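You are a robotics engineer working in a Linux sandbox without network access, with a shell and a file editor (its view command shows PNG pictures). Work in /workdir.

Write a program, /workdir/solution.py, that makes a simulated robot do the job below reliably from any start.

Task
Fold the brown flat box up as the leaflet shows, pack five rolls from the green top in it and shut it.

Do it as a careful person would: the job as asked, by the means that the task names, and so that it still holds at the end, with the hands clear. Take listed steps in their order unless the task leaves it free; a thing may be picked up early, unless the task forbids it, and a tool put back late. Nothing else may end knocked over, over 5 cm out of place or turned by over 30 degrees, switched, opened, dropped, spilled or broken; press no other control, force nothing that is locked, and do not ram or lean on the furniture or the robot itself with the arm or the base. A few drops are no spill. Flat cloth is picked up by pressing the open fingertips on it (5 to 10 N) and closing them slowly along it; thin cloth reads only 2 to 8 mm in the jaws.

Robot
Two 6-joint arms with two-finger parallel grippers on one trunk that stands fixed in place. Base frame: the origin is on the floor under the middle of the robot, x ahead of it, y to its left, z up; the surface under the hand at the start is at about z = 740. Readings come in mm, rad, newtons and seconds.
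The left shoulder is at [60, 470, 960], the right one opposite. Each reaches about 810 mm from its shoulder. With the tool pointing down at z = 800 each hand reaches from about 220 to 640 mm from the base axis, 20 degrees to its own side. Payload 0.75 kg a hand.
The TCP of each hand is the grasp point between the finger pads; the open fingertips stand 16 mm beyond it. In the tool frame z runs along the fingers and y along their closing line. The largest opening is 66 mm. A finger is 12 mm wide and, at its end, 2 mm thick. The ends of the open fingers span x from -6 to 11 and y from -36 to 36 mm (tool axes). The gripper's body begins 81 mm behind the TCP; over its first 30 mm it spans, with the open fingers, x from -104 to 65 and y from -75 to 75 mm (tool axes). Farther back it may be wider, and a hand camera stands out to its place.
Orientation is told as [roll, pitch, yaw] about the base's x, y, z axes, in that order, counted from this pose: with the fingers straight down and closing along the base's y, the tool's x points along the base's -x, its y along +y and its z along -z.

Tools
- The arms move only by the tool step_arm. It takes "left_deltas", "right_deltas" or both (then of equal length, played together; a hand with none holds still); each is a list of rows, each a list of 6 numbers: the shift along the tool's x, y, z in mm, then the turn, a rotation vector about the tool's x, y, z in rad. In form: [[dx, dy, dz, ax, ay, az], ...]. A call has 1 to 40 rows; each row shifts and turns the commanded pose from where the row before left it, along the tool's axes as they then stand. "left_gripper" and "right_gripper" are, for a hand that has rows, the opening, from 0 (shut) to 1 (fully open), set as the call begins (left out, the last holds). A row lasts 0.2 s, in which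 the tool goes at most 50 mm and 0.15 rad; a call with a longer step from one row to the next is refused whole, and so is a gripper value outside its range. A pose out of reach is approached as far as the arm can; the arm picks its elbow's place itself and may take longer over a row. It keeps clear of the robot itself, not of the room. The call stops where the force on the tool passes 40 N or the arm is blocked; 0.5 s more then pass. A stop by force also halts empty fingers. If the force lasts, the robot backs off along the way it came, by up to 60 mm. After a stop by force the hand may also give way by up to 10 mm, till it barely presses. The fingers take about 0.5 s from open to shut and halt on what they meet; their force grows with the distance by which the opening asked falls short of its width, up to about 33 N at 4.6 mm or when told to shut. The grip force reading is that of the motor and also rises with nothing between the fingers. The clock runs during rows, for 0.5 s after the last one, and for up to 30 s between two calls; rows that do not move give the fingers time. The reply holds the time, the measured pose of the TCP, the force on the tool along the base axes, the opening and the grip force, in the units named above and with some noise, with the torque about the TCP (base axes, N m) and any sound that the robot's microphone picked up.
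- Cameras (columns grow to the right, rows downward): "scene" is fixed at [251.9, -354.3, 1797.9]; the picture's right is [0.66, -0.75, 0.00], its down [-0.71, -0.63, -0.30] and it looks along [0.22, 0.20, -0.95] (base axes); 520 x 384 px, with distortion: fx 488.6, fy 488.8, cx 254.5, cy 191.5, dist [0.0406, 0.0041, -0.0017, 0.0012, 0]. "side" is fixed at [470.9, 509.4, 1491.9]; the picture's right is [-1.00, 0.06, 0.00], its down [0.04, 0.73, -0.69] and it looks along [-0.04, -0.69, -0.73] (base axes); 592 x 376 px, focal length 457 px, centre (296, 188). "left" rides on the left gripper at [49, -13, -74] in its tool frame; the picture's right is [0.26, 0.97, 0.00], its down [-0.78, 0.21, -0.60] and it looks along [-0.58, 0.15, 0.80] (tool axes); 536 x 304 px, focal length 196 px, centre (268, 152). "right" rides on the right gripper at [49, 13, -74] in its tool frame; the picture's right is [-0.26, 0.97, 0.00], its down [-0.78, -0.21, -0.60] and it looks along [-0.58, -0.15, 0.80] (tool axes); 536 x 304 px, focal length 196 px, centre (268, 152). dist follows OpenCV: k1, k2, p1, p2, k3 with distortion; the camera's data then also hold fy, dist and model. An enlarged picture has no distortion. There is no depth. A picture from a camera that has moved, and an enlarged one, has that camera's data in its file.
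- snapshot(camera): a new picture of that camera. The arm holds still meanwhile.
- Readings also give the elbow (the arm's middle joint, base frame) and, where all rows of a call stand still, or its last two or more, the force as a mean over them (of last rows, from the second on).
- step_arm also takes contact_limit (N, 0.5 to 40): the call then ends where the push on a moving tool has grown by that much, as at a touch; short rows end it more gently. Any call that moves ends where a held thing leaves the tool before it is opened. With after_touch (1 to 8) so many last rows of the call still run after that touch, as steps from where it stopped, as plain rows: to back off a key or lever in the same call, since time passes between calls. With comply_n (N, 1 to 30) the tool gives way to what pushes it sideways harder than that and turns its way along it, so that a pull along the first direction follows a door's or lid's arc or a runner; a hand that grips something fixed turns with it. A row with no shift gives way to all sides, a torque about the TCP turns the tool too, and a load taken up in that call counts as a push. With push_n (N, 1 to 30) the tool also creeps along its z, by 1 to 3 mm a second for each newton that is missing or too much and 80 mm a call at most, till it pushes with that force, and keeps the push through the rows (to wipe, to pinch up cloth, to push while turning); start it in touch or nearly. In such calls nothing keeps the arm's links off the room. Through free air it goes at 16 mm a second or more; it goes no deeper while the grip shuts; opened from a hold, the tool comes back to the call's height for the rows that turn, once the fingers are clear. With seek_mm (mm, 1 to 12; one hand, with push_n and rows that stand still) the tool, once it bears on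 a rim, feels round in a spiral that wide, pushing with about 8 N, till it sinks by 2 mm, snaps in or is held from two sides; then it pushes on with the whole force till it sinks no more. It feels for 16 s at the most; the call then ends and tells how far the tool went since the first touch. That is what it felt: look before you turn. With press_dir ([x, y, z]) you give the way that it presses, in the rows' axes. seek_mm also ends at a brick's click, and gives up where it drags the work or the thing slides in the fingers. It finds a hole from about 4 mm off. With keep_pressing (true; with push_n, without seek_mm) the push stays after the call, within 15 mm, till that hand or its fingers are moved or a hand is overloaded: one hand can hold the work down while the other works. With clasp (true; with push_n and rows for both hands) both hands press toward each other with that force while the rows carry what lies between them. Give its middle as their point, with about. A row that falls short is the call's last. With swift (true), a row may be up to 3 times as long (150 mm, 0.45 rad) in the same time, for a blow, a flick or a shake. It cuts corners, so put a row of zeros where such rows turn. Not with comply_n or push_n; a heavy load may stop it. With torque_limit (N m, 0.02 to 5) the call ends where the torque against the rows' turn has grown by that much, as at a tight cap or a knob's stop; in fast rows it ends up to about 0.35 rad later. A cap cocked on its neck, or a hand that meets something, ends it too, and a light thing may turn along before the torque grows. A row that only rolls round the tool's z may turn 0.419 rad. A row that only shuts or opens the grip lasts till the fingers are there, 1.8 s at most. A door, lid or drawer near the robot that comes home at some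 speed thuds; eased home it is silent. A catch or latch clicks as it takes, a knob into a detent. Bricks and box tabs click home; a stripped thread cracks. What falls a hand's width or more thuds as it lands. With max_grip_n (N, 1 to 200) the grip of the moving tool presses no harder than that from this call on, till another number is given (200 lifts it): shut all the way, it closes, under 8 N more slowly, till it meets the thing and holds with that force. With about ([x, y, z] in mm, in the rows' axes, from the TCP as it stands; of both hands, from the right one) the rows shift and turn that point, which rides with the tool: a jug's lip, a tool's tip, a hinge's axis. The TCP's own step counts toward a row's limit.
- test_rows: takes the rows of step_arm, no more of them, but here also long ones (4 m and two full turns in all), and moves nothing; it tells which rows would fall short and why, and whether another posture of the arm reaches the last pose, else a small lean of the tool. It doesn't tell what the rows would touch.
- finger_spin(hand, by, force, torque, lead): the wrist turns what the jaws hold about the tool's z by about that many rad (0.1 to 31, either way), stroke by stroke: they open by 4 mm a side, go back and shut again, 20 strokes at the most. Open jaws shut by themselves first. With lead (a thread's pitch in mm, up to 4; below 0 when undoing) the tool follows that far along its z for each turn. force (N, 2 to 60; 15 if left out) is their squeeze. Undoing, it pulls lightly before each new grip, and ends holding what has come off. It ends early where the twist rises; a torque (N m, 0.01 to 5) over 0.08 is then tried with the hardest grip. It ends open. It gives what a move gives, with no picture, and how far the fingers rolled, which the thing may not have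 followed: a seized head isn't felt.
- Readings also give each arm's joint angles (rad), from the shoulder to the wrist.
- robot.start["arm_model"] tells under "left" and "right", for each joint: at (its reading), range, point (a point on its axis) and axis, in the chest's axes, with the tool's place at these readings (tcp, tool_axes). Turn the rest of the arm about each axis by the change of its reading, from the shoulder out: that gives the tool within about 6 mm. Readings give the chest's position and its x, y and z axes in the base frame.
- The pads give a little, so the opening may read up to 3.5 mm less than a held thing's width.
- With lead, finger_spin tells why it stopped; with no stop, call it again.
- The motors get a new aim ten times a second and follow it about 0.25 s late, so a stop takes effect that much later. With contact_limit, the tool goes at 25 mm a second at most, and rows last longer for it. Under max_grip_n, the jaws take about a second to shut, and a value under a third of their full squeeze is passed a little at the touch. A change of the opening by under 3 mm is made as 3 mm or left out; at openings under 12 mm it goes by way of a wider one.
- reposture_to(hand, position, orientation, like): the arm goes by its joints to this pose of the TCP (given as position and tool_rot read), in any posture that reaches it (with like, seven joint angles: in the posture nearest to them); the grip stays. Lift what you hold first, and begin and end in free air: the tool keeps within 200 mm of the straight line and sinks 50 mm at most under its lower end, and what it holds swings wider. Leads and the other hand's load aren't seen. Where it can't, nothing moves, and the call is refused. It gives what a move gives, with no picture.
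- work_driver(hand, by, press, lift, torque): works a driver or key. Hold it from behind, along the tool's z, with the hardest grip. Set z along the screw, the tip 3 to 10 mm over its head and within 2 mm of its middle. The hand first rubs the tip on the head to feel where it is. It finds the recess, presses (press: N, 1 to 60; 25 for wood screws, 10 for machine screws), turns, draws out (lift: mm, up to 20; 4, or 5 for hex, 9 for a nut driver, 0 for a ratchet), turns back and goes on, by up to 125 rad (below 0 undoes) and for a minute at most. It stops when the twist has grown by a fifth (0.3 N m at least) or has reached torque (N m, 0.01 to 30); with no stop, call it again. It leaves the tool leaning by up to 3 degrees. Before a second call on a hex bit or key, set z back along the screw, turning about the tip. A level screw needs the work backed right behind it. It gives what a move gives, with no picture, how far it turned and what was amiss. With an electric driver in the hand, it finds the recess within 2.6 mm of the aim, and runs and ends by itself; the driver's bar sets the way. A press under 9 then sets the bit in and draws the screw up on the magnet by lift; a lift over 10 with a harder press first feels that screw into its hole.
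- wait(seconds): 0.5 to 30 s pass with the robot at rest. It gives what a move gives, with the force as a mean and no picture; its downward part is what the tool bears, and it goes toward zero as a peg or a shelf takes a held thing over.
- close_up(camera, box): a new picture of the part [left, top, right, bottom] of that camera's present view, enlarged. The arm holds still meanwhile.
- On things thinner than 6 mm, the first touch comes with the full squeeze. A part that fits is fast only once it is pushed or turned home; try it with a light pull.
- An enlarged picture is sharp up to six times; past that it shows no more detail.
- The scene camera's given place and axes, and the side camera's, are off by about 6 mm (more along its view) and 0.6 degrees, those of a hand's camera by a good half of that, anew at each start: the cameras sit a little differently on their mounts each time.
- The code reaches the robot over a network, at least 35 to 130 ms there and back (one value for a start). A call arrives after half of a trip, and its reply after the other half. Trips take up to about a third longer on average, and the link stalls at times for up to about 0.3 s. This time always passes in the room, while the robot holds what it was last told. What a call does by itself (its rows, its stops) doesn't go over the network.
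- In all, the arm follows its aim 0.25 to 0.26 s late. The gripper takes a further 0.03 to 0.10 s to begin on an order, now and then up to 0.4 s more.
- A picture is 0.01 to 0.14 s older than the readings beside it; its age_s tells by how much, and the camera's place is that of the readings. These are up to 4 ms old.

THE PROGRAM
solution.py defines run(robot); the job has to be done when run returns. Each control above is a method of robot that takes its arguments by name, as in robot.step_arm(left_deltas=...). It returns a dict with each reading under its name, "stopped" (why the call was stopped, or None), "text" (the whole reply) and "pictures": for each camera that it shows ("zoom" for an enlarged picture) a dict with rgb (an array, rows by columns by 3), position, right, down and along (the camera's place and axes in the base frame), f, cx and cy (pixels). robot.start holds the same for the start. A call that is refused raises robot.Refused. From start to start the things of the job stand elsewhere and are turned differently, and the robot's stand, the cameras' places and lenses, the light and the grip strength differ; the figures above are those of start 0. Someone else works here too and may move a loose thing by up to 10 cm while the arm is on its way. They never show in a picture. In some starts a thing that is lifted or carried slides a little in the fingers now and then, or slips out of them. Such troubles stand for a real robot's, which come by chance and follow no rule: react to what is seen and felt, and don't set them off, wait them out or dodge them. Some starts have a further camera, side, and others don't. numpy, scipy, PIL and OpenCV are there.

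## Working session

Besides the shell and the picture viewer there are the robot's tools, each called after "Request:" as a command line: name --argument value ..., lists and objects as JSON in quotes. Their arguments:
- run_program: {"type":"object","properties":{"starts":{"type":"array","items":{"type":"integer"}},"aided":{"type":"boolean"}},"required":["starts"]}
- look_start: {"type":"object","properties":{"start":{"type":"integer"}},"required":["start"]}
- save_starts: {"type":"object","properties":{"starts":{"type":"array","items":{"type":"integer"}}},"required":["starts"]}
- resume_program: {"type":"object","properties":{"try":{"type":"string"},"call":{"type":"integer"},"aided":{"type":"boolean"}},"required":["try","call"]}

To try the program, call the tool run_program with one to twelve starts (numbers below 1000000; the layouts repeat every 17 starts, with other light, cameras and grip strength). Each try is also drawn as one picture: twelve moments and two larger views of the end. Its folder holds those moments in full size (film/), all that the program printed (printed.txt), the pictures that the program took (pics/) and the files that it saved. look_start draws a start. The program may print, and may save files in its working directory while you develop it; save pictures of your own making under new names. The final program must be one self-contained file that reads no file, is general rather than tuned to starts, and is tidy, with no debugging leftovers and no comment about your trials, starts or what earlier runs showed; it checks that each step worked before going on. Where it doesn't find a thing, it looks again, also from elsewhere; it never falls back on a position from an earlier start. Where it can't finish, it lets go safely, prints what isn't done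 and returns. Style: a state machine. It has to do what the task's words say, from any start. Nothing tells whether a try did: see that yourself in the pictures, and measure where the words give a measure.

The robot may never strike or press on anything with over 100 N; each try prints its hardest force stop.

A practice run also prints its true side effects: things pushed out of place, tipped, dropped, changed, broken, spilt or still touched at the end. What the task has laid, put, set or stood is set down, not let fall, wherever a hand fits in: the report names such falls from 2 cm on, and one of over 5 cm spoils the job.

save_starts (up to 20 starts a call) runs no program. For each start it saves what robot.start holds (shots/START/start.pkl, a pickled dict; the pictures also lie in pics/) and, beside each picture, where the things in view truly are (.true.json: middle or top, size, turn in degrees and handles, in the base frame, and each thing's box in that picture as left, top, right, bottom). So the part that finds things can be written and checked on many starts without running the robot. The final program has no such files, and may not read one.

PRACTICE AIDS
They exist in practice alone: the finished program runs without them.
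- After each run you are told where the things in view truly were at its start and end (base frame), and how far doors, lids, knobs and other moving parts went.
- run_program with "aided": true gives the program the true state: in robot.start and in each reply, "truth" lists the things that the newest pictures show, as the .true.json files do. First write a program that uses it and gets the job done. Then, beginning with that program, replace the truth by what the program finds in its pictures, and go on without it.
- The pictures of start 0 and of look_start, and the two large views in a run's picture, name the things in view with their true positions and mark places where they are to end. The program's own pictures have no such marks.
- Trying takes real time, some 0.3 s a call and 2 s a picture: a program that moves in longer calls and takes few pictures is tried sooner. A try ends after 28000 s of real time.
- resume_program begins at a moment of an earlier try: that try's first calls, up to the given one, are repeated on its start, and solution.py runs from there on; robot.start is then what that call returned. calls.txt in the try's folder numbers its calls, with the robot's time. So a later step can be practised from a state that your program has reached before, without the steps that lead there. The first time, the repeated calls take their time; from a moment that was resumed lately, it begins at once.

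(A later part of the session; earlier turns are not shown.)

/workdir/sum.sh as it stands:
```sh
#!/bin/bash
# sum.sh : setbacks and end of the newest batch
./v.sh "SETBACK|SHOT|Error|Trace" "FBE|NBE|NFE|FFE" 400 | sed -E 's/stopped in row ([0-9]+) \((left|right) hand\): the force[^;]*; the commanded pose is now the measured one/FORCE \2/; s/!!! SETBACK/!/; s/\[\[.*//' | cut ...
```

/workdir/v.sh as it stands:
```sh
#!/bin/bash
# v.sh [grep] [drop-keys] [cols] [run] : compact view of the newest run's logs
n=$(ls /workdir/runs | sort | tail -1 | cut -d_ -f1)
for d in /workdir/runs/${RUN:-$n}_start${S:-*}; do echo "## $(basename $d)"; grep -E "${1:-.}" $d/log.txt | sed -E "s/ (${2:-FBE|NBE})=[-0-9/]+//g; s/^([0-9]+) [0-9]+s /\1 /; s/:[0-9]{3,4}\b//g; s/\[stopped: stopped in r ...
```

Request:
run_program --starts '[186,182,183,205,218,201,202,212,214,208]' --aided true

```text
start 186: the program ran to its end; ended at 1265 s after 827 calls; force stops 0; side effects: none; picture: runs/115_start186/film.png
truly, at the start (base frame, mm): brown flat box middle [516.0, -298.0, 741.0], turned 171.0 degrees; roll middle [463.0, 67.0, 750.0], turned 26.0 degrees; brown flat box inside top [516.0, -299.0, 743.0], turned 171.0 degrees; roll middle [454.0, -17.0, 750.0], turned 19.0 degrees; roll middle [366.0, -48.0, 750.0], turned -107.0 degrees; roll middle [370.0, 103.0, 750.0], turned -11.0 degrees; roll middle [561.0, 12.0, 750.0], turned 140.0 degrees; brown flat box right side middle [385.0, -277.0, 741.0], turned to 0.0 degrees (shut 90.0, open 0.0); brown flat box right front ear middle [402.0, -171.0, 741.0], turned to -0.0 degrees (shut 90.0, open 0.0); brown flat box right back ear middle [368.0, -383.0, 741.0], turned to 0.0 degrees (shut 90.0, open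 0.0); brown flat box front wall middle [533.0, -191.0, 741.0], turned to -0.0 degrees (shut 90.0, open 0.0); brown flat box wall top middle [538.0, -161.0, 741.0], turned to -0.0 degrees (shut 90.0, open 0.0); brown flat box inner wall middle [543.0, -132.0, 741.0], turned to -0.0 degrees (shut 90.0, open 0.0); brown flat box back wall middle [499.0, -405.0, 741.0], turned to -0.0 degrees (shut 90.0, open 0.0); brown flat box right lid wing middle [362.0, -490.0, 741.0], turned to 0.0 degrees (shut 90.0, open 0.0); brown flat box lid middle [483.0, -506.0, 741.0], turned to 0.0 degrees (shut 90.0, open 0.0)
truly, at the end (base frame, mm): brown flat box middle [395.0, 62.0, 741.0], turned -180.0 degrees; roll middle [344.0, 100.0, 753.0], turned -48.0 degrees; brown flat box inside top [395.0, 61.0, 743.0], turned -180.0 degrees; roll middle [443.0, 99.0, 753.0], turned -18.0 degrees; roll middle [441.0, 19.0, 753.0], turned 83.0 degrees; roll middle [346.0, 17.0, 753.0], turned -18.0 degrees; roll middle [395.0, 59.0, 753.0], turned -54.0 degrees; pin rest middle [495.0, 575.0, 750.0], turned -90.0 degrees; brown flat box wall top middle [395.0, 141.0, 795.0], turned to 82.1 degrees (shut 90.0, open 0.0); brown flat box right front ear middle [317.0, 141.0, 768.0], turned to 89.6 degrees (shut 90.0, open 0.0); hinge pin middle [552.0, 572.0, 759.0], turned -90.0 degrees; brown flat box front wall middle [395.0, 144.0, 768.0], turned to 89.5 degrees (shut 90.0, open 0.0); brown flat box inner wall middle [395.0, 137.0, 769.0], turned to 97.0 degrees (shut 90.0, open 0.0); brown flat box lid flap middle [395.0, 133.0, 767.0], turned to 85.8 degrees (shut 90.0, open 0.0); brown flat box left front ear middle [472.0, 141.0, 768.0], turned to 89.6 degrees (shut 90.0, open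 0.0); brown flat box right side middle [288.0, 62.0, 768.0], turned to 89.6 degrees (shut 90.0, open 0.0)
truly, parts that move: brown flat box right side turns from 90 (shut) to 0 (open) degrees: 0 at the start, 0 to 141.8 on the way, 89.6 at the end; brown flat box right front ear turns from 90 (shut) to 0 (open) degrees: -0 at the start, -15.2 to 168.3 on the way, 89.6 at the end; brown flat box right back ear turns from 90 (shut) to 0 (open) degrees: 0 at the start, -15.2 to 168.7 on the way, 89.7 at the end; brown flat box front wall turns from 90 (shut) to 0 (open) degrees: -0 at the start, -0.2 to 90.9 on the way, 89.5 at the end; brown flat box wall top turns from 90 (shut) to 0 (open) degrees: -0 at the start, -0.1 to 98.4 on the way, 82.1 at the end; brown flat box inner wall turns from 90 (shut) to 0 (open) degrees: -0 at the start, -0.1 to 111.8 on the way, 97 at the end; brown flat box back wall turns from 90 (shut) to 0 (open) degrees: -0 at the start, -0.4 to 90.5 on the way, 87.7 at the end; brown flat box right lid wing turns from 90 (shut) to 0 (open) degrees: 0 at the start, 0 to 165.1 on the way, 91.4 at the end

start 182: the program ran to its end; ended at 1370 s after 857 calls; force stops 0; side effects: none; picture: runs/115_start182/film.png
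truly, at the start (base frame, mm): brown flat box middle [404.0, -219.0, 741.0], turned 168.0 degrees; roll middle [339.0, 84.0, 750.0], turned -14.0 degrees; brown flat box inside top [404.0, -221.0, 743.0], turned 168.0 degrees; roll middle [298.0, -11.0, 750.0], turned -103.0 degrees; roll middle [433.0, 36.0, 750.0], turned 9.0 degrees; roll middle [454.0, 170.0, 750.0], turned 45.0 degrees; roll middle [556.0, 2.0, 750.0], turned 101.0 degrees; brown flat box inner wall middle [438.0, -55.0, 741.0], turned to -0.0 degrees (shut 90.0, open 0.0); brown flat box wall top middle [432.0, -84.0, 741.0], turned to -0.0 degrees (shut 90.0, open 0.0); brown flat box right side middle [274.0, -193.0, 741.0], turned to 0.0 degrees (shut 90.0, open 0.0); brown flat box front wall middle [426.0, -113.0, 741.0], turned to -0.0 degrees (shut 90.0, open 0.0); brown flat box right front ear middle [296.0, -87.0, 741.0], turned to -0.0 degrees (shut 90.0, open 0.0); brown flat box back wall middle [383.0, -325.0, 741.0], turned to -0.0 degrees (shut 90.0, open 0.0); brown flat box right back ear middle [253.0, -298.0, 741.0], turned to 0.0 degrees (shut 90.0, open 0.0); brown flat box left side middle [535.0, -246.0, 741.0], turned to 0.0 degrees (shut 90.0, open 0.0); brown flat box left front ear middle [556.0, -141.0, 741.0], turned to -0.0 degrees (shut 90.0, open 0.0)
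truly, at the end (base frame, mm): brown flat box middle [391.0, 20.0, 741.0], turned 179.0 degrees; roll middle [340.0, -21.0, 753.0], turned -51.0 degrees; brown flat box inside top [391.0, 18.0, 743.0], turned 179.0 degrees; roll middle [389.0, 17.0, 753.0], turned 62.0 degrees; roll middle [438.0, 59.0, 753.0], turned 67.0 degrees; roll middle [343.0, 59.0, 753.0], turned -111.0 degrees; roll middle [436.0, -25.0, 753.0], turned -16.0 degrees; hinge pin middle [388.0, 572.0, 759.0], turned -90.0 degrees; hinge pin middle [426.0, 572.0, 759.0], turned -90.0 degrees; hinge pin middle [464.0, 572.0, 759.0], turned -90.0 degrees; pin rest middle [445.0, 575.0, 750.0], turned -90.0 degrees; hinge pin middle [502.0, 572.0, 759.0], turned -90.0 degrees; brown flat box wall top middle [393.0, 98.0, 795.0], turned to 81.3 degrees (shut 90.0, open 0.0); brown flat box right front ear middle [316.0, 100.0, 768.0], turned to 89.6 degrees (shut 90.0, open 0.0); brown flat box front wall middle [393.0, 102.0, 768.0], turned to 89.5 degrees (shut 90.0, open 0.0); brown flat box inner wall middle [393.0, 95.0, 769.0], turned to 97.8 degrees (shut 90.0, open 0.0)
truly, parts that move: brown flat box inner wall turns from 90 (shut) to 0 (open) degrees: -0 at the start, -1.3 to 108.4 on the way, 97.8 at the end; brown flat box wall top turns from 90 (shut) to 0 (open) degrees: -0 at the start, -0.1 to 98.6 on the way, 81.3 at the end; brown flat box right side turns from 90 (shut) to 0 (open) degrees: 0 at the start, 0 to 140.6 on the way, 89.6 at the end; brown flat box front wall turns from 90 (shut) to 0 (open) degrees: -0 at the start, -0.2 to 90.6 on the way, 89.5 at the end; brown flat box right front ear turns from 90 (shut) to 0 (open) degrees: -0 at the start, -12.3 to 166.7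 on the way, 89.6 at the end; brown flat box back wall turns from 90 (shut) to 0 (open) degrees: -0 at the start, -0.1 to 90.5 on the way, 87.6 at the end; brown flat box right back ear turns from 90 (shut) to 0 (open) degrees: 0 at the start, -12.3 to 168.5 on the way, 89.7 at the end; brown flat box left side turns from 90 (shut) to 0 (open) degrees: 0 at the start, 0 to 140.7 on the way, 89.2 at the end

start 183: the program ran to its end; ended at 1363 s after 873 calls; force stops 1, the hardest at 44 N; side effects: none; picture: runs/115_start183/film.png
truly, at the start (base frame, mm): brown flat box middle [479.0, -197.0, 741.0], turned 167.0 degrees; roll middle [503.0, 82.0, 750.0], turned 87.0 degrees; brown flat box inside top [478.0, -199.0, 743.0], turned 167.0 degrees; roll middle [321.0, 63.0, 750.0], turned -100.0 degrees; roll middle [521.0, 210.0, 750.0], turned 50.0 degrees; roll middle [374.0, 165.0, 750.0], turned -63.0 degrees; roll middle [406.0, 54.0, 750.0], turned 21.0 degrees; brown flat box right front ear middle [372.0, -63.0, 741.0], turned to -0.0 degrees (shut 90.0, open 0.0); brown flat box right side middle [349.0, -168.0, 741.0], turned to 0.0 degrees (shut 90.0, open 0.0); brown flat box inner wall middle [515.0, -34.0, 741.0], turned to -0.0 degrees (shut 90.0, open 0.0); brown flat box wall top middle [509.0, -62.0, 741.0], turned to -0.0 degrees (shut 90.0, open 0.0); brown flat box right back ear middle [325.0, -273.0, 741.0], turned to 0.0 degrees (shut 90.0, open 0.0); brown flat box front wall middle [502.0, -92.0, 741.0], turned to -0.0 degrees (shut 90.0, open 0.0); brown flat box back wall middle [455.0, -303.0, 741.0], turned to -0.0 degrees (shut 90.0, open 0.0); brown flat box right lid wing middle [312.0, -380.0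, 741.0], turned to 0.0 degrees (shut 90.0, open 0.0)
truly, at the end (base frame, mm): brown flat box middle [398.0, 59.0, 741.0], turned -180.0 degrees; roll middle [352.0, 16.0, 753.0], turned -107.0 degrees; brown flat box inside top [398.0, 57.0, 743.0], turned -180.0 degrees; roll middle [448.0, 15.0, 753.0], turned 39.0 degrees; roll middle [398.0, 55.0, 753.0], turned -44.0 degrees; roll middle [350.0, 97.0, 753.0], turned -14.0 degrees; roll middle [449.0, 97.0, 753.0], turned -12.0 degrees; hinge pin middle [426.0, 622.0, 759.0], turned -90.0 degrees; hinge pin middle [464.0, 622.0, 759.0], turned -90.0 degrees; pin rest middle [445.0, 625.0, 750.0], turned -90.0 degrees; hinge pin middle [502.0, 622.0, 759.0], turned -90.0 degrees; brown flat box wall top middle [398.0, 137.0, 796.0], turned to 72.5 degrees (shut 90.0, open 0.0); brown flat box front wall middle [398.0, 140.0, 768.0], turned to 89.8 degrees (shut 90.0, open 0.0); brown flat box inner wall middle [398.0, 133.0, 770.0], turned to 106.4 degrees (shut 90.0, open 0.0); brown flat box lid flap middle [398.0, 129.0, 766.0], turned to 85.3 degrees (shut 90.0, open 0.0); brown flat box left front ear middle [475.0, 137.0, 768.0], turned to 89.6 degrees (shut 90.0, open 0.0)
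truly, parts that move: brown flat box right front ear turns from 90 (shut) to 0 (open) degrees: -0 at the start, -8.7 to 168.3 on the way, 89.6 at the end; brown flat box right side turns from 90 (shut) to 0 (open) degrees: 0 at the start, 0 to 138.9 on the way, 89.7 at the end; brown flat box inner wall turns from 90 (shut) to 0 (open) degrees: -0 at the start, -0 to 125.9 on the way, 106.4 at the end; brown flat box wall top turns from 90 (shut) to 0 (open) degrees: -0 at the start, -0.5 to 80.3 on the way, 72.5 at the end; brown flat box right back ear turns from 90 (shut) to 0 (open) degrees: 0 at the start, -8.6 to 170.5 on the way, 90 at the end; brown flat box front wall turns from 90 (shut) to 0 (open) degrees: -0 at the start, -0.2 to 91.8 on the way, 89.8 at the end; brown flat box back wall turns from 90 (shut) to 0 (open) degrees: -0 at the start, -0.5 to 90.5 on the way, 87.8 at the end; brown flat box right lid wing turns from 90 (shut) to 0 (open) degrees: 0 at the start, 0 to 167.9 on the way, 94 at the end

start 205: the program ran to its end; ended at 1326 s after 867 calls; force stops 0; side effects: none; picture: runs/115_start205/film.png
truly, at the start (base frame, mm): brown flat box middle [531.0, -317.0, 741.0], turned 179.0 degrees; roll middle [351.0, 13.0, 750.0], turned -102.0 degrees; brown flat box inside top [531.0, -319.0, 743.0], turned 179.0 degrees; roll middle [556.0, 134.0, 750.0], turned 54.0 degrees; roll middle [578.0, -17.0, 750.0], turned 122.0 degrees; roll middle [490.0, -44.0, 750.0], turned -22.0 degrees; roll middle [433.0, 121.0, 750.0], turned -58.0 degrees; brown flat box right front ear middle [401.0, -207.0, 741.0], turned to -0.0 degrees (shut 90.0, open 0.0); brown flat box right side middle [398.0, -314.0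, 741.0], turned to 0.0 degrees (shut 90.0, open 0.0); brown flat box front wall middle [534.0, -209.0, 741.0], turned to -0.0 degrees (shut 90.0, open 0.0); brown flat box wall top middle [534.0, -179.0, 741.0], turned to -0.0 degrees (shut 90.0, open 0.0); brown flat box right back ear middle [396.0, -422.0, 741.0], turned to 0.0 degrees (shut 90.0, open 0.0); brown flat box inner wall middle [535.0, -150.0, 741.0], turned to -0.0 degrees (shut 90.0, open 0.0); brown flat box back wall middle [529.0, -425.0, 741.0], turned to -0.0 degrees (shut 90.0, open 0.0); brown flat box left front ear middle [667.0, -212.0, 741.0], turned to -0.0 degrees (shut 90.0, open 0.0); brown flat box left side middle [665.0, -320.0, 741.0], turned to 0.0 degrees (shut 90.0, open 0.0)
truly, at the end (base frame, mm): brown flat box middle [399.0, 65.0, 741.0], turned -179.0 degrees; roll middle [397.0, 61.0, 753.0], turned 88.0 degrees; brown flat box inside top [399.0, 63.0, 743.0], turned -179.0 degrees; roll middle [447.0, 103.0, 753.0], turned -104.0 degrees; roll middle [448.0, 20.0, 753.0], turned -134.0 degrees; roll middle [352.0, 20.0, 753.0], turned 103.0 degrees; roll middle [352.0, 98.0, 753.0], turned -58.0 degrees; hinge pin middle [439.0, 572.0, 759.0], turned -90.0 degrees; hinge pin middle [477.0, 572.0, 759.0], turned -90.0 degrees; hinge pin middle [515.0, 572.0, 759.0], turned -90.0 degrees; pin rest middle [495.0, 575.0, 750.0], turned -90.0 degrees; brown flat box wall top middle [398.0, 144.0, 795.0], turned to 74.1 degrees (shut 90.0, open 0.0); brown flat box right front ear middle [321.0, 142.0, 768.0], turned to 89.6 degrees (shut 90.0, open 0.0); hinge pin middle [553.0, 572.0, 759.0], turned -90.0 degrees; brown flat box front wall middle [398.0, 147.0, 768.0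], turned to 89.7 degrees (shut 90.0, open 0.0); brown flat box inner wall middle [398.0, 140.0, 770.0], turned to 104.8 degrees (shut 90.0, open 0.0)
truly, parts that move: brown flat box right front ear turns from 90 (shut) to 0 (open) degrees: -0 at the start, -12.4 to 168.4 on the way, 89.6 at the end; brown flat box right side turns from 90 (shut) to 0 (open) degrees: 0 at the start, 0 to 140.6 on the way, 89.7 at the end; brown flat box front wall turns from 90 (shut) to 0 (open) degrees: -0 at the start, -1.2 to 91.2 on the way, 89.7 at the end; brown flat box wall top turns from 90 (shut) to 0 (open) degrees: -0 at the start, -0.1 to 80 on the way, 74.1 at the end; brown flat box right back ear turns from 90 (shut) to 0 (open) degrees: 0 at the start, -12.3 to 170.3 on the way, 90 at the end; brown flat box inner wall turns from 90 (shut) to 0 (open) degrees: -0 at the start, -0.1 to 124.9 on the way, 104.8 at the end; brown flat box back wall turns from 90 (shut) to 0 (open) degrees: -0 at the start, -0.5 to 90.5 on the way, 87.8 at the end; brown flat box left front ear turns from 90 (shut) to 0 (open) degrees: -0 at the start, -11.5 to 172 on the way, 89.6 at the end

start 218: the program ran to its end; ended at 1294 s after 836 calls; force stops 0; side effects: none; picture: runs/115_start218/film.png
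truly, at the start (base frame, mm): brown flat box middle [433.0, -153.0, 741.0], turned 178.0 degrees; roll middle [395.0, 122.0, 750.0], turned -10.0 degrees; brown flat box inside top [433.0, -155.0, 743.0], turned 178.0 degrees; roll middle [313.0, 135.0, 750.0], turned -79.0 degrees; roll middle [551.0, 142.0, 750.0], turned 119.0 degrees; roll middle [476.0, 227.0, 750.0], turned 94.0 degrees; roll middle [361.0, 245.0, 750.0], turned -70.0 degrees; brown flat box right side middle [300.0, -148.0, 741.0], turned to 0.0 degrees (shut 90.0, open 0.0); brown flat box right front ear middle [305.0, -40.0, 741.0], turned to -0.0 degrees (shut 90.0, open 0.0); brown flat box front wall middle [438.0, -45.0, 741.0], turned to -0.0 degrees (shut 90.0, open 0.0); brown flat box right back ear middle [296.0, -255.0, 741.0], turned to 0.0 degrees (shut 90.0, open 0.0); brown flat box wall top middle [439.0, -15.0, 741.0], turned to -0.0 degrees (shut 90.0, open 0.0); brown flat box back wall middle [429.0, -261.0, 741.0], turned to -0.0 degrees (shut 90.0, open 0.0); brown flat box inner wall middle [440.0, 14.0, 741.0], turned to -0.0 degrees (shut 90.0, open 0.0); brown flat box left side middle [566.0, -158.0, 741.0], turned to 0.0 degrees (shut 90.0, open 0.0); brown flat box right lid wing middle [302.0, -363.0, 741.0], turned to 0.0 degrees (shut 90.0, open 0.0)
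truly, at the end (base frame, mm): brown flat box middle [397.0, 53.0, 741.0], turned -179.0 degrees; brown flat box inside top [397.0, 51.0, 743.0], turned -179.0 degrees; roll middle [445.0, 10.0, 753.0], turned -120.0 degrees; roll middle [347.0, 88.0, 753.0], turned -66.0 degrees; roll middle [348.0, 10.0, 753.0], turned 37.0 degrees; roll middle [395.0, 48.0, 753.0], turned -39.0 degrees; hinge pin middle [388.0, 672.0, 759.0], turned -90.0 degrees; hinge pin middle [426.0, 672.0, 759.0], turned -90.0 degrees; brown flat box wall top middle [396.0, 131.0, 796.0], turned to 71.3 degrees (shut 90.0, open 0.0); hinge pin middle [464.0, 672.0, 759.0], turned -90.0 degrees; brown flat box right front ear middle [318.0, 130.0, 768.0], turned to 89.6 degrees (shut 90.0, open 0.0); pin rest middle [445.0, 675.0, 750.0], turned -90.0 degrees; brown flat box front wall middle [396.0, 134.0, 768.0], turned to 89.8 degrees (shut 90.0, open 0.0); brown flat box inner wall middle [396.0, 127.0, 771.0], turned to 107.6 degrees (shut 90.0, open 0.0); hinge pin middle [502.0, 672.0, 759.0], turned -90.0 degrees; brown flat box lid flap middle [396.0, 123.0, 767.0], turned to 85.8 degrees (shut 90.0, open 0.0)
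truly, parts that move: brown flat box right side turns from 90 (shut) to 0 (open) degrees: 0 at the start, 0 to 140.2 on the way, 89.6 at the end; brown flat box right front ear turns from 90 (shut) to 0 (open) degrees: -0 at the start, -11.5 to 168.1 on the way, 89.6 at the end; brown flat box front wall turns from 90 (shut) to 0 (open) degrees: -0 at the start, -0.7 to 92 on the way, 89.8 at the end; brown flat box right back ear turns from 90 (shut) to 0 (open) degrees: 0 at the start, -11.4 to 170.2 on the way, 90.1 at the end; brown flat box wall top turns from 90 (shut) to 0 (open) degrees: -0 at the start, -0.1 to 79.9 on the way, 71.3 at the end; brown flat box back wall turns from 90 (shut) to 0 (open) degrees: -0 at the start, -0.5 to 90.5 on the way, 87.8 at the end; brown flat box inner wall turns from 90 (shut) to 0 (open) degrees: -0 at the start, -0.1 to 122 on the way, 107.6 at the end; brown flat box left side turns from 90 (shut) to 0 (open) degrees: 0 at the start, 0 to 138.4 on the way, 89.6 at the end

start 201: the program ran to its end; ended at 1330 s after 870 calls; force stops 0; side effects: none; picture: runs/115_start201/film.png
truly, at the start (base frame, mm): brown flat box middle [433.0, -153.0, 741.0], turned 178.0 degrees; roll middle [395.0, 122.0, 750.0], turned -10.0 degrees; brown flat box inside top [433.0, -155.0, 743.0], turned 178.0 degrees; roll middle [313.0, 135.0, 750.0], turned -79.0 degrees; roll middle [551.0, 142.0, 750.0], turned 119.0 degrees; roll middle [476.0, 227.0, 750.0], turned 94.0 degrees; roll middle [361.0, 245.0, 750.0], turned -70.0 degrees; brown flat box right side middle [300.0, -148.0, 741.0], turned to 0.0 degrees (shut 90.0, open 0.0); brown flat box right front ear middle [305.0, -40.0, 741.0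], turned to -0.0 degrees (shut 90.0, open 0.0); brown flat box front wall middle [438.0, -45.0, 741.0], turned to -0.0 degrees (shut 90.0, open 0.0); brown flat box right back ear middle [296.0, -255.0, 741.0], turned to 0.0 degrees (shut 90.0, open 0.0); brown flat box wall top middle [439.0, -15.0, 741.0], turned to -0.0 degrees (shut 90.0, open 0.0); brown flat box back wall middle [429.0, -261.0, 741.0], turned to -0.0 degrees (shut 90.0, open 0.0); brown flat box inner wall middle [440.0, 14.0, 741.0], turned to -0.0 degrees (shut 90.0, open 0.0); brown flat box left side middle [566.0, -158.0, 741.0], turned to 0.0 degrees (shut 90.0, open 0.0); brown flat box left front ear middle [570.0, -51.0, 741.0], turned to -0.0 degrees (shut 90.0, open 0.0)
truly, at the end (base frame, mm): brown flat box middle [397.0, 52.0, 741.0], turned -178.0 degrees; brown flat box inside top [397.0, 51.0, 743.0], turned -178.0 degrees; roll middle [445.0, 90.0, 753.0], turned -111.0 degrees; roll middle [398.0, 50.0, 753.0], turned 35.0 degrees; roll middle [350.0, 4.0, 753.0], turned -121.0 degrees; roll middle [348.0, 89.0, 753.0], turned 42.0 degrees; hinge pin middle [388.0, 672.0, 759.0], turned -90.0 degrees; hinge pin middle [426.0, 672.0, 759.0], turned -90.0 degrees; hinge pin middle [464.0, 672.0, 759.0], turned -90.0 degrees; brown flat box wall top middle [395.0, 131.0, 795.0], turned to 81.6 degrees (shut 90.0, open 0.0); pin rest middle [445.0, 675.0, 750.0], turned -90.0 degrees; brown flat box right front ear middle [317.0, 129.0, 768.0], turned to 89.6 degrees (shut 90.0, open 0.0); brown flat box front wall middle [394.0, 134.0, 768.0], turned to 89.5 degrees (shut 90.0, open 0.0); hinge pin middle [502.0, 672.0, 759.0], turned -90.0 degrees; brown flat box inner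 wall middle [395.0, 127.0, 769.0], turned to 97.6 degrees (shut 90.0, open 0.0); brown flat box lid flap middle [395.0, 123.0, 768.0], turned to 86.1 degrees (shut 90.0, open 0.0)
truly, parts that move: brown flat box right side turns from 90 (shut) to 0 (open) degrees: 0 at the start, 0 to 139 on the way, 89.5 at the end; brown flat box right front ear turns from 90 (shut) to 0 (open) degrees: -0 at the start, -8.9 to 167.4 on the way, 89.6 at the end; brown flat box front wall turns from 90 (shut) to 0 (open) degrees: -0 at the start, -0.2 to 92.3 on the way, 89.5 at the end; brown flat box right back ear turns from 90 (shut) to 0 (open) degrees: 0 at the start, -8.9 to 171.9 on the way, 89.7 at the end; brown flat box wall top turns from 90 (shut) to 0 (open) degrees: -0 at the start, -0.2 to 97.7 on the way, 81.6 at the end; brown flat box back wall turns from 90 (shut) to 0 (open) degrees: -0 at the start, -0.4 to 90.5 on the way, 87.7 at the end; brown flat box inner wall turns from 90 (shut) to 0 (open) degrees: -0 at the start, -0.1 to 110.8 on the way, 97.6 at the end; brown flat box left side turns from 90 (shut) to 0 (open) degrees: 0 at the start, 0 to 135.3 on the way, 88.9 at the end

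start 202: the program ran to its end; ended at 1417 s after 876 calls; force stops 1, the hardest at 43 N; side effects: none; picture: runs/115_start202/film.png
truly, at the start (base frame, mm): brown flat box middle [447.0, -162.0, 741.0], turned 175.0 degrees; roll middle [390.0, 80.0, 750.0], turned 10.0 degrees; brown flat box inside top [447.0, -164.0, 743.0], turned 175.0 degrees; roll middle [491.0, 111.0, 750.0], turned 85.0 degrees; roll middle [490.0, 195.0, 750.0], turned 30.0 degrees; roll middle [272.0, 44.0, 750.0], turned -88.0 degrees; roll middle [274.0, 173.0, 750.0], turned -52.0 degrees; brown flat box right side middle [314.0, -151.0, 741.0], turned to 0.0 degrees (shut 90.0, open 0.0); brown flat box right front ear middle [323.0, -44.0, 741.0], turned to -0.0 degrees (shut 90.0, open 0.0); brown flat box right back ear middle [305.0, -259.0, 741.0], turned to 0.0 degrees (shut 90.0, open 0.0); brown flat box inner wall middle [460.0, 5.0, 741.0], turned to -0.0 degrees (shut 90.0, open 0.0); brown flat box front wall middle [455.0, -54.0, 741.0], turned to -0.0 degrees (shut 90.0, open 0.0); brown flat box wall top middle [458.0, -24.0, 741.0], turned to -0.0 degrees (shut 90.0, open 0.0); brown flat box back wall middle [438.0, -270.0, 741.0], turned to -0.0 degrees (shut 90.0, open 0.0); brown flat box right lid wing middle [307.0, -366.0, 741.0], turned to 0.0 degrees (shut 90.0, open 0.0); brown flat box lid middle [430.0, -373.0, 741.0], turned to 0.0 degrees (shut 90.0, open 0.0)
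truly, at the end (base frame, mm): brown flat box middle [394.0, 24.0, 741.0], turned -180.0 degrees; roll middle [395.0, 19.0, 753.0], turned 155.0 degrees; brown flat box inside top [394.0, 22.0, 743.0], turned -180.0 degrees; roll middle [345.0, -20.0, 753.0], turned -31.0 degrees; roll middle [442.0, -21.0, 753.0], turned -93.0 degrees; roll middle [442.0, 60.0, 753.0], turned -29.0 degrees; roll middle [346.0, 59.0, 753.0], turned -134.0 degrees; hinge pin middle [453.0, 622.0, 759.0], turned -90.0 degrees; brown flat box wall top middle [393.0, 103.0, 795.0], turned to 80.5 degrees (shut 90.0, open 0.0); brown flat box right front ear middle [316.0, 102.0, 768.0], turned to 89.6 degrees (shut 90.0, open 0.0); brown flat box front wall middle [393.0, 106.0, 768.0], turned to 89.5 degrees (shut 90.0, open 0.0); brown flat box inner wall middle [393.0, 99.0, 770.0], turned to 98.6 degrees (shut 90.0, open 0.0); brown flat box lid flap middle [393.0, 94.0, 767.0], turned to 85.7 degrees (shut 90.0, open 0.0); brown flat box left front ear middle [471.0, 103.0, 768.0], turned to 89.6 degrees (shut 90.0, open 0.0)
truly, parts that move: brown flat box right side turns from 90 (shut) to 0 (open) degrees: 0 at the start, 0 to 139.2 on the way, 89.6 at the end; brown flat box right front ear turns from 90 (shut) to 0 (open) degrees: -0 at the start, -10.1 to 168.7 on the way, 89.6 at the end; brown flat box right back ear turns from 90 (shut) to 0 (open) degrees: 0 at the start, -10 to 171.9 on the way, 89.4 at the end; brown flat box inner wall turns from 90 (shut) to 0 (open) degrees: -0 at the start, -1.3 to 110.2 on the way, 98.6 at the end; brown flat box front wall turns from 90 (shut) to 0 (open) degrees: -0 at the start, -0.2 to 92.2 on the way, 89.5 at the end; brown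 flat box wall top turns from 90 (shut) to 0 (open) degrees: -0 at the start, -0.1 to 98.4 on the way, 80.5 at the end; brown flat box back wall turns from 90 (shut) to 0 (open) degrees: -0 at the start, -0.3 to 90.5 on the way, 87.5 at the end; brown flat box right lid wing turns from 90 (shut) to 0 (open) degrees: 0 at the start, 0 to 166 on the way, 94 at the end

start 212: the program ran to its end; ended at 1306 s after 868 calls; force stops 0; side effects: none; picture: runs/115_start212/film.png
truly, at the start (base frame, mm): brown flat box middle [388.0, -252.0, 741.0], turned -178.0 degrees; roll middle [541.0, 21.0, 750.0], turned 78.0 degrees; brown flat box inside top [388.0, -254.0, 743.0], turned -178.0 degrees; roll middle [358.0, 151.0, 750.0], turned -65.0 degrees; roll middle [452.0, 35.0, 750.0], turned -12.0 degrees; roll middle [493.0, 163.0, 750.0], turned 92.0 degrees; roll middle [309.0, 36.0, 750.0], turned -82.0 degrees; brown flat box right front ear middle [251.0, -149.0, 741.0], turned to -0.0 degrees (shut 90.0, open 0.0); brown flat box front wall middle [384.0, -144.0, 741.0], turned to -0.0 degrees (shut 90.0, open 0.0); brown flat box inner wall middle [382.0, -85.0, 741.0], turned to -0.0 degrees (shut 90.0, open 0.0); brown flat box wall top middle [383.0, -114.0, 741.0], turned to -0.0 degrees (shut 90.0, open 0.0); brown flat box right side middle [255.0, -257.0, 741.0], turned to 0.0 degrees (shut 90.0, open 0.0); brown flat box left front ear middle [517.0, -140.0, 741.0], turned to -0.0 degrees (shut 90.0, open 0.0); brown flat box right back ear middle [259.0, -364.0, 741.0], turned to 0.0 degrees (shut 90.0, open 0.0); brown flat box back wall middle [392.0, -360.0, 741.0], turned to -0.0 degrees (shut 90.0, open 0.0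); brown flat box left side middle [521.0, -247.0, 741.0], turned to 0.0 degrees (shut 90.0, open 0.0)
truly, at the end (base frame, mm): brown flat box middle [400.0, 61.0, 741.0], turned -180.0 degrees; roll middle [449.0, 96.0, 753.0], turned 41.0 degrees; brown flat box inside top [400.0, 60.0, 743.0], turned -180.0 degrees; roll middle [351.0, 96.0, 753.0], turned -107.0 degrees; roll middle [353.0, 15.0, 753.0], turned -110.0 degrees; roll middle [445.0, 18.0, 753.0], turned 15.0 degrees; hinge pin middle [389.0, 572.0, 759.0], turned -90.0 degrees; hinge pin middle [427.0, 572.0, 759.0], turned -90.0 degrees; hinge pin middle [465.0, 572.0, 759.0], turned -90.0 degrees; pin rest middle [445.0, 575.0, 750.0], turned -90.0 degrees; hinge pin middle [503.0, 572.0, 759.0], turned -90.0 degrees; brown flat box wall top middle [400.0, 140.0, 795.0], turned to 81.3 degrees (shut 90.0, open 0.0); brown flat box right front ear middle [322.0, 139.0, 768.0], turned to 89.6 degrees (shut 90.0, open 0.0); brown flat box front wall middle [399.0, 143.0, 768.0], turned to 89.5 degrees (shut 90.0, open 0.0); brown flat box inner wall middle [400.0, 136.0, 769.0], turned to 97.8 degrees (shut 90.0, open 0.0); brown flat box lid flap middle [400.0, 131.0, 767.0], turned to 85.8 degrees (shut 90.0, open 0.0)
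truly, parts that move: brown flat box right front ear turns from 90 (shut) to 0 (open) degrees: -0 at the start, -14.5 to 166.7 on the way, 89.6 at the end; brown flat box front wall turns from 90 (shut) to 0 (open) degrees: -0 at the start, -0.2 to 90.6 on the way, 89.5 at the end; brown flat box inner wall turns from 90 (shut) to 0 (open) degrees: -0 at the start, -1.3 to 111 on the way, 97.8 at the end; brown flat box wall top turns from 90 (shut) to 0 (open) degrees: -0 at the start, -0.1 to 98.6 on the way, 81.3 at the end; brown flat box right side turns from 90 (shut) to 0 (open) degrees: 0 at the start, 0 to 141.5 on the way, 89.6 at the end; brown flat box left front ear turns from 90 (shut) to 0 (open) degrees: -0 at the start, -5.7 to 172 on the way, 89.6 at the end; brown flat box right back ear turns from 90 (shut) to 0 (open) degrees: 0 at the start, -14.4 to 170.7 on the way, 89.7 at the end; brown flat box back wall turns from 90 (shut) to 0 (open) degrees: -0 at the start, -0.7 to 90.5 on the way, 87.4 at the end

start 214: the program ran to its end; ended at 1496 s after 982 calls; force stops 2, the hardest at 47 N; side effects: none; picture: runs/115_start214/film.png
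truly, at the start (base frame, mm): brown flat box middle [447.0, -235.0, 741.0], turned -156.0 degrees; roll middle [456.0, 54.0, 750.0], turned -2.0 degrees; brown flat box inside top [448.0, -237.0, 743.0], turned -156.0 degrees; roll middle [445.0, 167.0, 750.0], turned 25.0 degrees; roll middle [316.0, 29.0, 750.0], turned -114.0 degrees; roll middle [349.0, 172.0, 750.0], turned -4.0 degrees; roll middle [530.0, 149.0, 750.0], turned 77.0 degrees; brown flat box right front ear middle [282.0, -190.0, 741.0], turned to -0.0 degrees (shut 90.0, open 0.0); brown flat box front wall middle [404.0, -136.0, 741.0], turned to -0.0 degrees (shut 90.0, open 0.0); brown flat box wall top middle [392.0, -109.0, 741.0], turned to -0.0 degrees (shut 90.0, open 0.0); brown flat box inner wall middle [380.0, -82.0, 741.0], turned to -0.0 degrees (shut 90.0, open 0.0); brown flat box right side middle [325.0, -289.0, 741.0], turned to 0.0 degrees (shut 90.0, open 0.0); brown flat box right back ear middle [368.0, -387.0, 741.0], turned to 0.0 degrees (shut 90.0, open 0.0); brown flat box left front ear middle [526.0, -83.0, 741.0], turned to -0.0 degrees (shut 90.0, open 0.0); brown flat box back wall middle [490.0, -334.0, 741.0], turned to -0.0 degrees (shut 90.0, open 0.0); brown flat box left side middle [569.0, -182.0, 741.0], turned to 0.0 degrees (shut 90.0, open 0.0)
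truly, at the end (base frame, mm): brown flat box middle [407.0, 25.0, 741.0], turned -178.0 degrees; roll middle [456.0, -19.0, 753.0], turned -33.0 degrees; brown flat box inside top [407.0, 24.0, 743.0], turned -178.0 degrees; roll middle [360.0, -24.0, 753.0], turned 51.0 degrees; roll middle [359.0, 60.0, 753.0], turned -44.0 degrees; roll middle [455.0, 61.0, 753.0], turned -126.0 degrees; roll middle [407.0, 23.0, 753.0], turned 50.0 degrees; hinge pin middle [389.0, 622.0, 759.0], turned -90.0 degrees; hinge pin middle [427.0, 622.0, 759.0], turned -90.0 degrees; hinge pin middle [465.0, 622.0, 759.0], turned -90.0 degrees; pin rest middle [445.0, 625.0, 750.0], turned -90.0 degrees; hinge pin middle [503.0, 622.0, 759.0], turned -90.0 degrees; brown flat box wall top middle [405.0, 104.0, 795.0], turned to 80.9 degrees (shut 90.0, open 0.0); brown flat box right front ear middle [327.0, 102.0, 768.0], turned to 89.6 degrees (shut 90.0, open 0.0); brown flat box front wall middle [405.0, 107.0, 768.0], turned to 89.5 degrees (shut 90.0, open 0.0); brown flat box inner wall middle [405.0, 100.0, 770.0], turned to 98.3 degrees (shut 90.0, open 0.0)
truly, parts that move: brown flat box right front ear turns from 90 (shut) to 0 (open) degrees: -0 at the start, -9.1 to 168.9 on the way, 89.6 at the end; brown flat box front wall turns from 90 (shut) to 0 (open) degrees: -0 at the start, -0.2 to 90.6 on the way, 89.5 at the end; brown flat box wall top turns from 90 (shut) to 0 (open) degrees: -0 at the start, -0.1 to 98.4 on the way, 80.9 at the end; brown flat box inner wall turns from 90 (shut) to 0 (open) degrees: -0 at the start, -0 to 110.3 on the way, 98.3 at the end; brown flat box right side turns from 90 (shut) to 0 (open) degrees: 0 at the start, -0.1 to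 139.1 on the way, 89.5 at the end; brown flat box right back ear turns from 90 (shut) to 0 (open) degrees: 0 at the start, -9.1 to 172 on the way, 89.7 at the end; brown flat box left front ear turns from 90 (shut) to 0 (open) degrees: -0 at the start, -10 to 172 on the way, 89.6 at the end; brown flat box back wall turns from 90 (shut) to 0 (open) degrees: -0 at the start, -0.5 to 90.5 on the way, 87.7 at the end

start 208: the program ran to its end; ended at 1355 s after 862 calls; force stops 0; side effects: none; picture: runs/115_start208/film.png
truly, at the start (base frame, mm): brown flat box middle [448.0, -245.0, 741.0], turned -153.0 degrees; roll middle [291.0, 26.0, 750.0], turned -94.0 degrees; brown flat box inside top [449.0, -246.0, 743.0], turned -153.0 degrees; roll middle [322.0, 142.0, 750.0], turned -15.0 degrees; roll middle [461.0, 38.0, 750.0], turned -16.0 degrees; roll middle [487.0, 123.0, 750.0], turned 118.0 degrees; roll middle [460.0, 256.0, 750.0], turned 69.0 degrees; brown flat box wall top middle [385.0, -122.0, 741.0], turned to -0.0 degrees (shut 90.0, open 0.0); brown flat box inner wall middle [372.0, -96.0, 741.0], turned to -0.0 degrees (shut 90.0, open 0.0); brown flat box front wall middle [399.0, -148.0, 741.0], turned to -0.0 degrees (shut 90.0, open 0.0); brown flat box right front ear middle [281.0, -210.0, 741.0], turned to -0.0 degrees (shut 90.0, open 0.0); brown flat box right side middle [330.0, -306.0, 741.0], turned to 0.0 degrees (shut 90.0, open 0.0); brown flat box left front ear middle [517.0, -88.0, 741.0], turned to -0.0 degrees (shut 90.0, open 0.0); brown flat box left side middle [567.0, -184.0, 741.0], turned to 0.0 degrees (shut 90.0, open 0.0); brown flat box right back ear middle [379.0, -401.0,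 741.0], turned to 0.0 degrees (shut 90.0, open 0.0); brown flat box back wall middle [498.0, -341.0, 741.0], turned to -0.0 degrees (shut 90.0, open 0.0)
truly, at the end (base frame, mm): brown flat box middle [408.0, 55.0, 741.0], turned -179.0 degrees; roll middle [359.0, 10.0, 753.0], turned -52.0 degrees; brown flat box inside top [408.0, 53.0, 743.0], turned -179.0 degrees; roll middle [454.0, 11.0, 753.0], turned 66.0 degrees; roll middle [454.0, 93.0, 753.0], turned 21.0 degrees; roll middle [408.0, 50.0, 753.0], turned -27.0 degrees; hinge pin middle [389.0, 672.0, 759.0], turned -90.0 degrees; hinge pin middle [427.0, 672.0, 759.0], turned -90.0 degrees; brown flat box wall top middle [407.0, 133.0, 796.0], turned to 71.8 degrees (shut 90.0, open 0.0); hinge pin middle [465.0, 672.0, 759.0], turned -90.0 degrees; brown flat box right front ear middle [330.0, 133.0, 768.0], turned to 89.6 degrees (shut 90.0, open 0.0); pin rest middle [445.0, 675.0, 750.0], turned -90.0 degrees; brown flat box front wall middle [407.0, 137.0, 768.0], turned to 89.8 degrees (shut 90.0, open 0.0); brown flat box inner wall middle [407.0, 130.0, 771.0], turned to 107.1 degrees (shut 90.0, open 0.0); hinge pin middle [503.0, 672.0, 759.0], turned -90.0 degrees; brown flat box lid flap middle [407.0, 125.0, 768.0], turned to 86.0 degrees (shut 90.0, open 0.0)
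truly, parts that move: brown flat box wall top turns from 90 (shut) to 0 (open) degrees: -0 at the start, -0.1 to 79.6 on the way, 71.8 at the end; brown flat box inner wall turns from 90 (shut) to 0 (open) degrees: -0 at the start, -0.1 to 122 on the way, 107.1 at the end; brown flat box front wall turns from 90 (shut) to 0 (open) degrees: -0 at the start, -1.5 to 92.2 on the way, 89.8 at the end; brown flat box right front ear turns from 90 (shut) to 0 (open) degrees: -0 at the start, -9.1 to 168.5 on the way, 89.6 at the end; brown flat box right side turns from 90 (shut) to 0 (open) degrees: 0 at the start, 0 to 139.1 on the way, 89.5 at the end; brown flat box left front ear turns from 90 (shut) to 0 (open) degrees: -0 at the start, -12.6 to 172 on the way, 89.6 at the end; brown flat box left side turns from 90 (shut) to 0 (open) degrees: 0 at the start, 0 to 140.6 on the way, 88.6 at the end; brown flat box right back ear turns from 90 (shut) to 0 (open) degrees: 0 at the start, -9.1 to 169.4 on the way, 89.7 at the end
```

```bash
cd /workdir && ./sum.sh
```

```text
## 115_start182
! pack the roll is not in the jaws carry <- pack
SHOT end front=90 inner=98 rim=81 box 391 20 -1 
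## 115_start183
! lid_flaps FORCE right send <- push <- fold <- fold_flap <- lid_flaps
SHOT end front=90 inner=106 rim=72 tuck=85 box 398 59 0 
## 115_start186
SHOT end front=90 inner=97 NS=90 rim=82 tuck=86 box 395 62 0 
## 115_start201
SHOT end front=90 inner=98 rim=82 box 397 52 2 
## 115_start202
! pack a roll cannot be carried to its place carry <- pack
! pack FORCE left send <- settle <- move <- carry <- pack
SHOT end front=90 inner=99 rim=80 tuck=86 box 394 24 0 
## 115_start205
SHOT end front=90 inner=105 rim=74 box 399 65 1 
## 115_start208
SHOT end front=90 inner=107 rim=72 box 408 55 1 
## 115_start212
SHOT end front=90 inner=98 rim=81 box 400 61 0 
## 115_start214
! lid_flaps FORCE right send <- move <- land <- fold_flap <- lid_flaps
! lid_flaps FORCE right send <- move <- land <- fold_flap <- lid_flaps
! pack a roll cannot be carried to its place carry <- pack
SHOT end front=90 inner=98 rim=81 box 407 25 2 
## 115_start218
SHOT end front=90 inner=108 rim=71 box 397 53 1 
```

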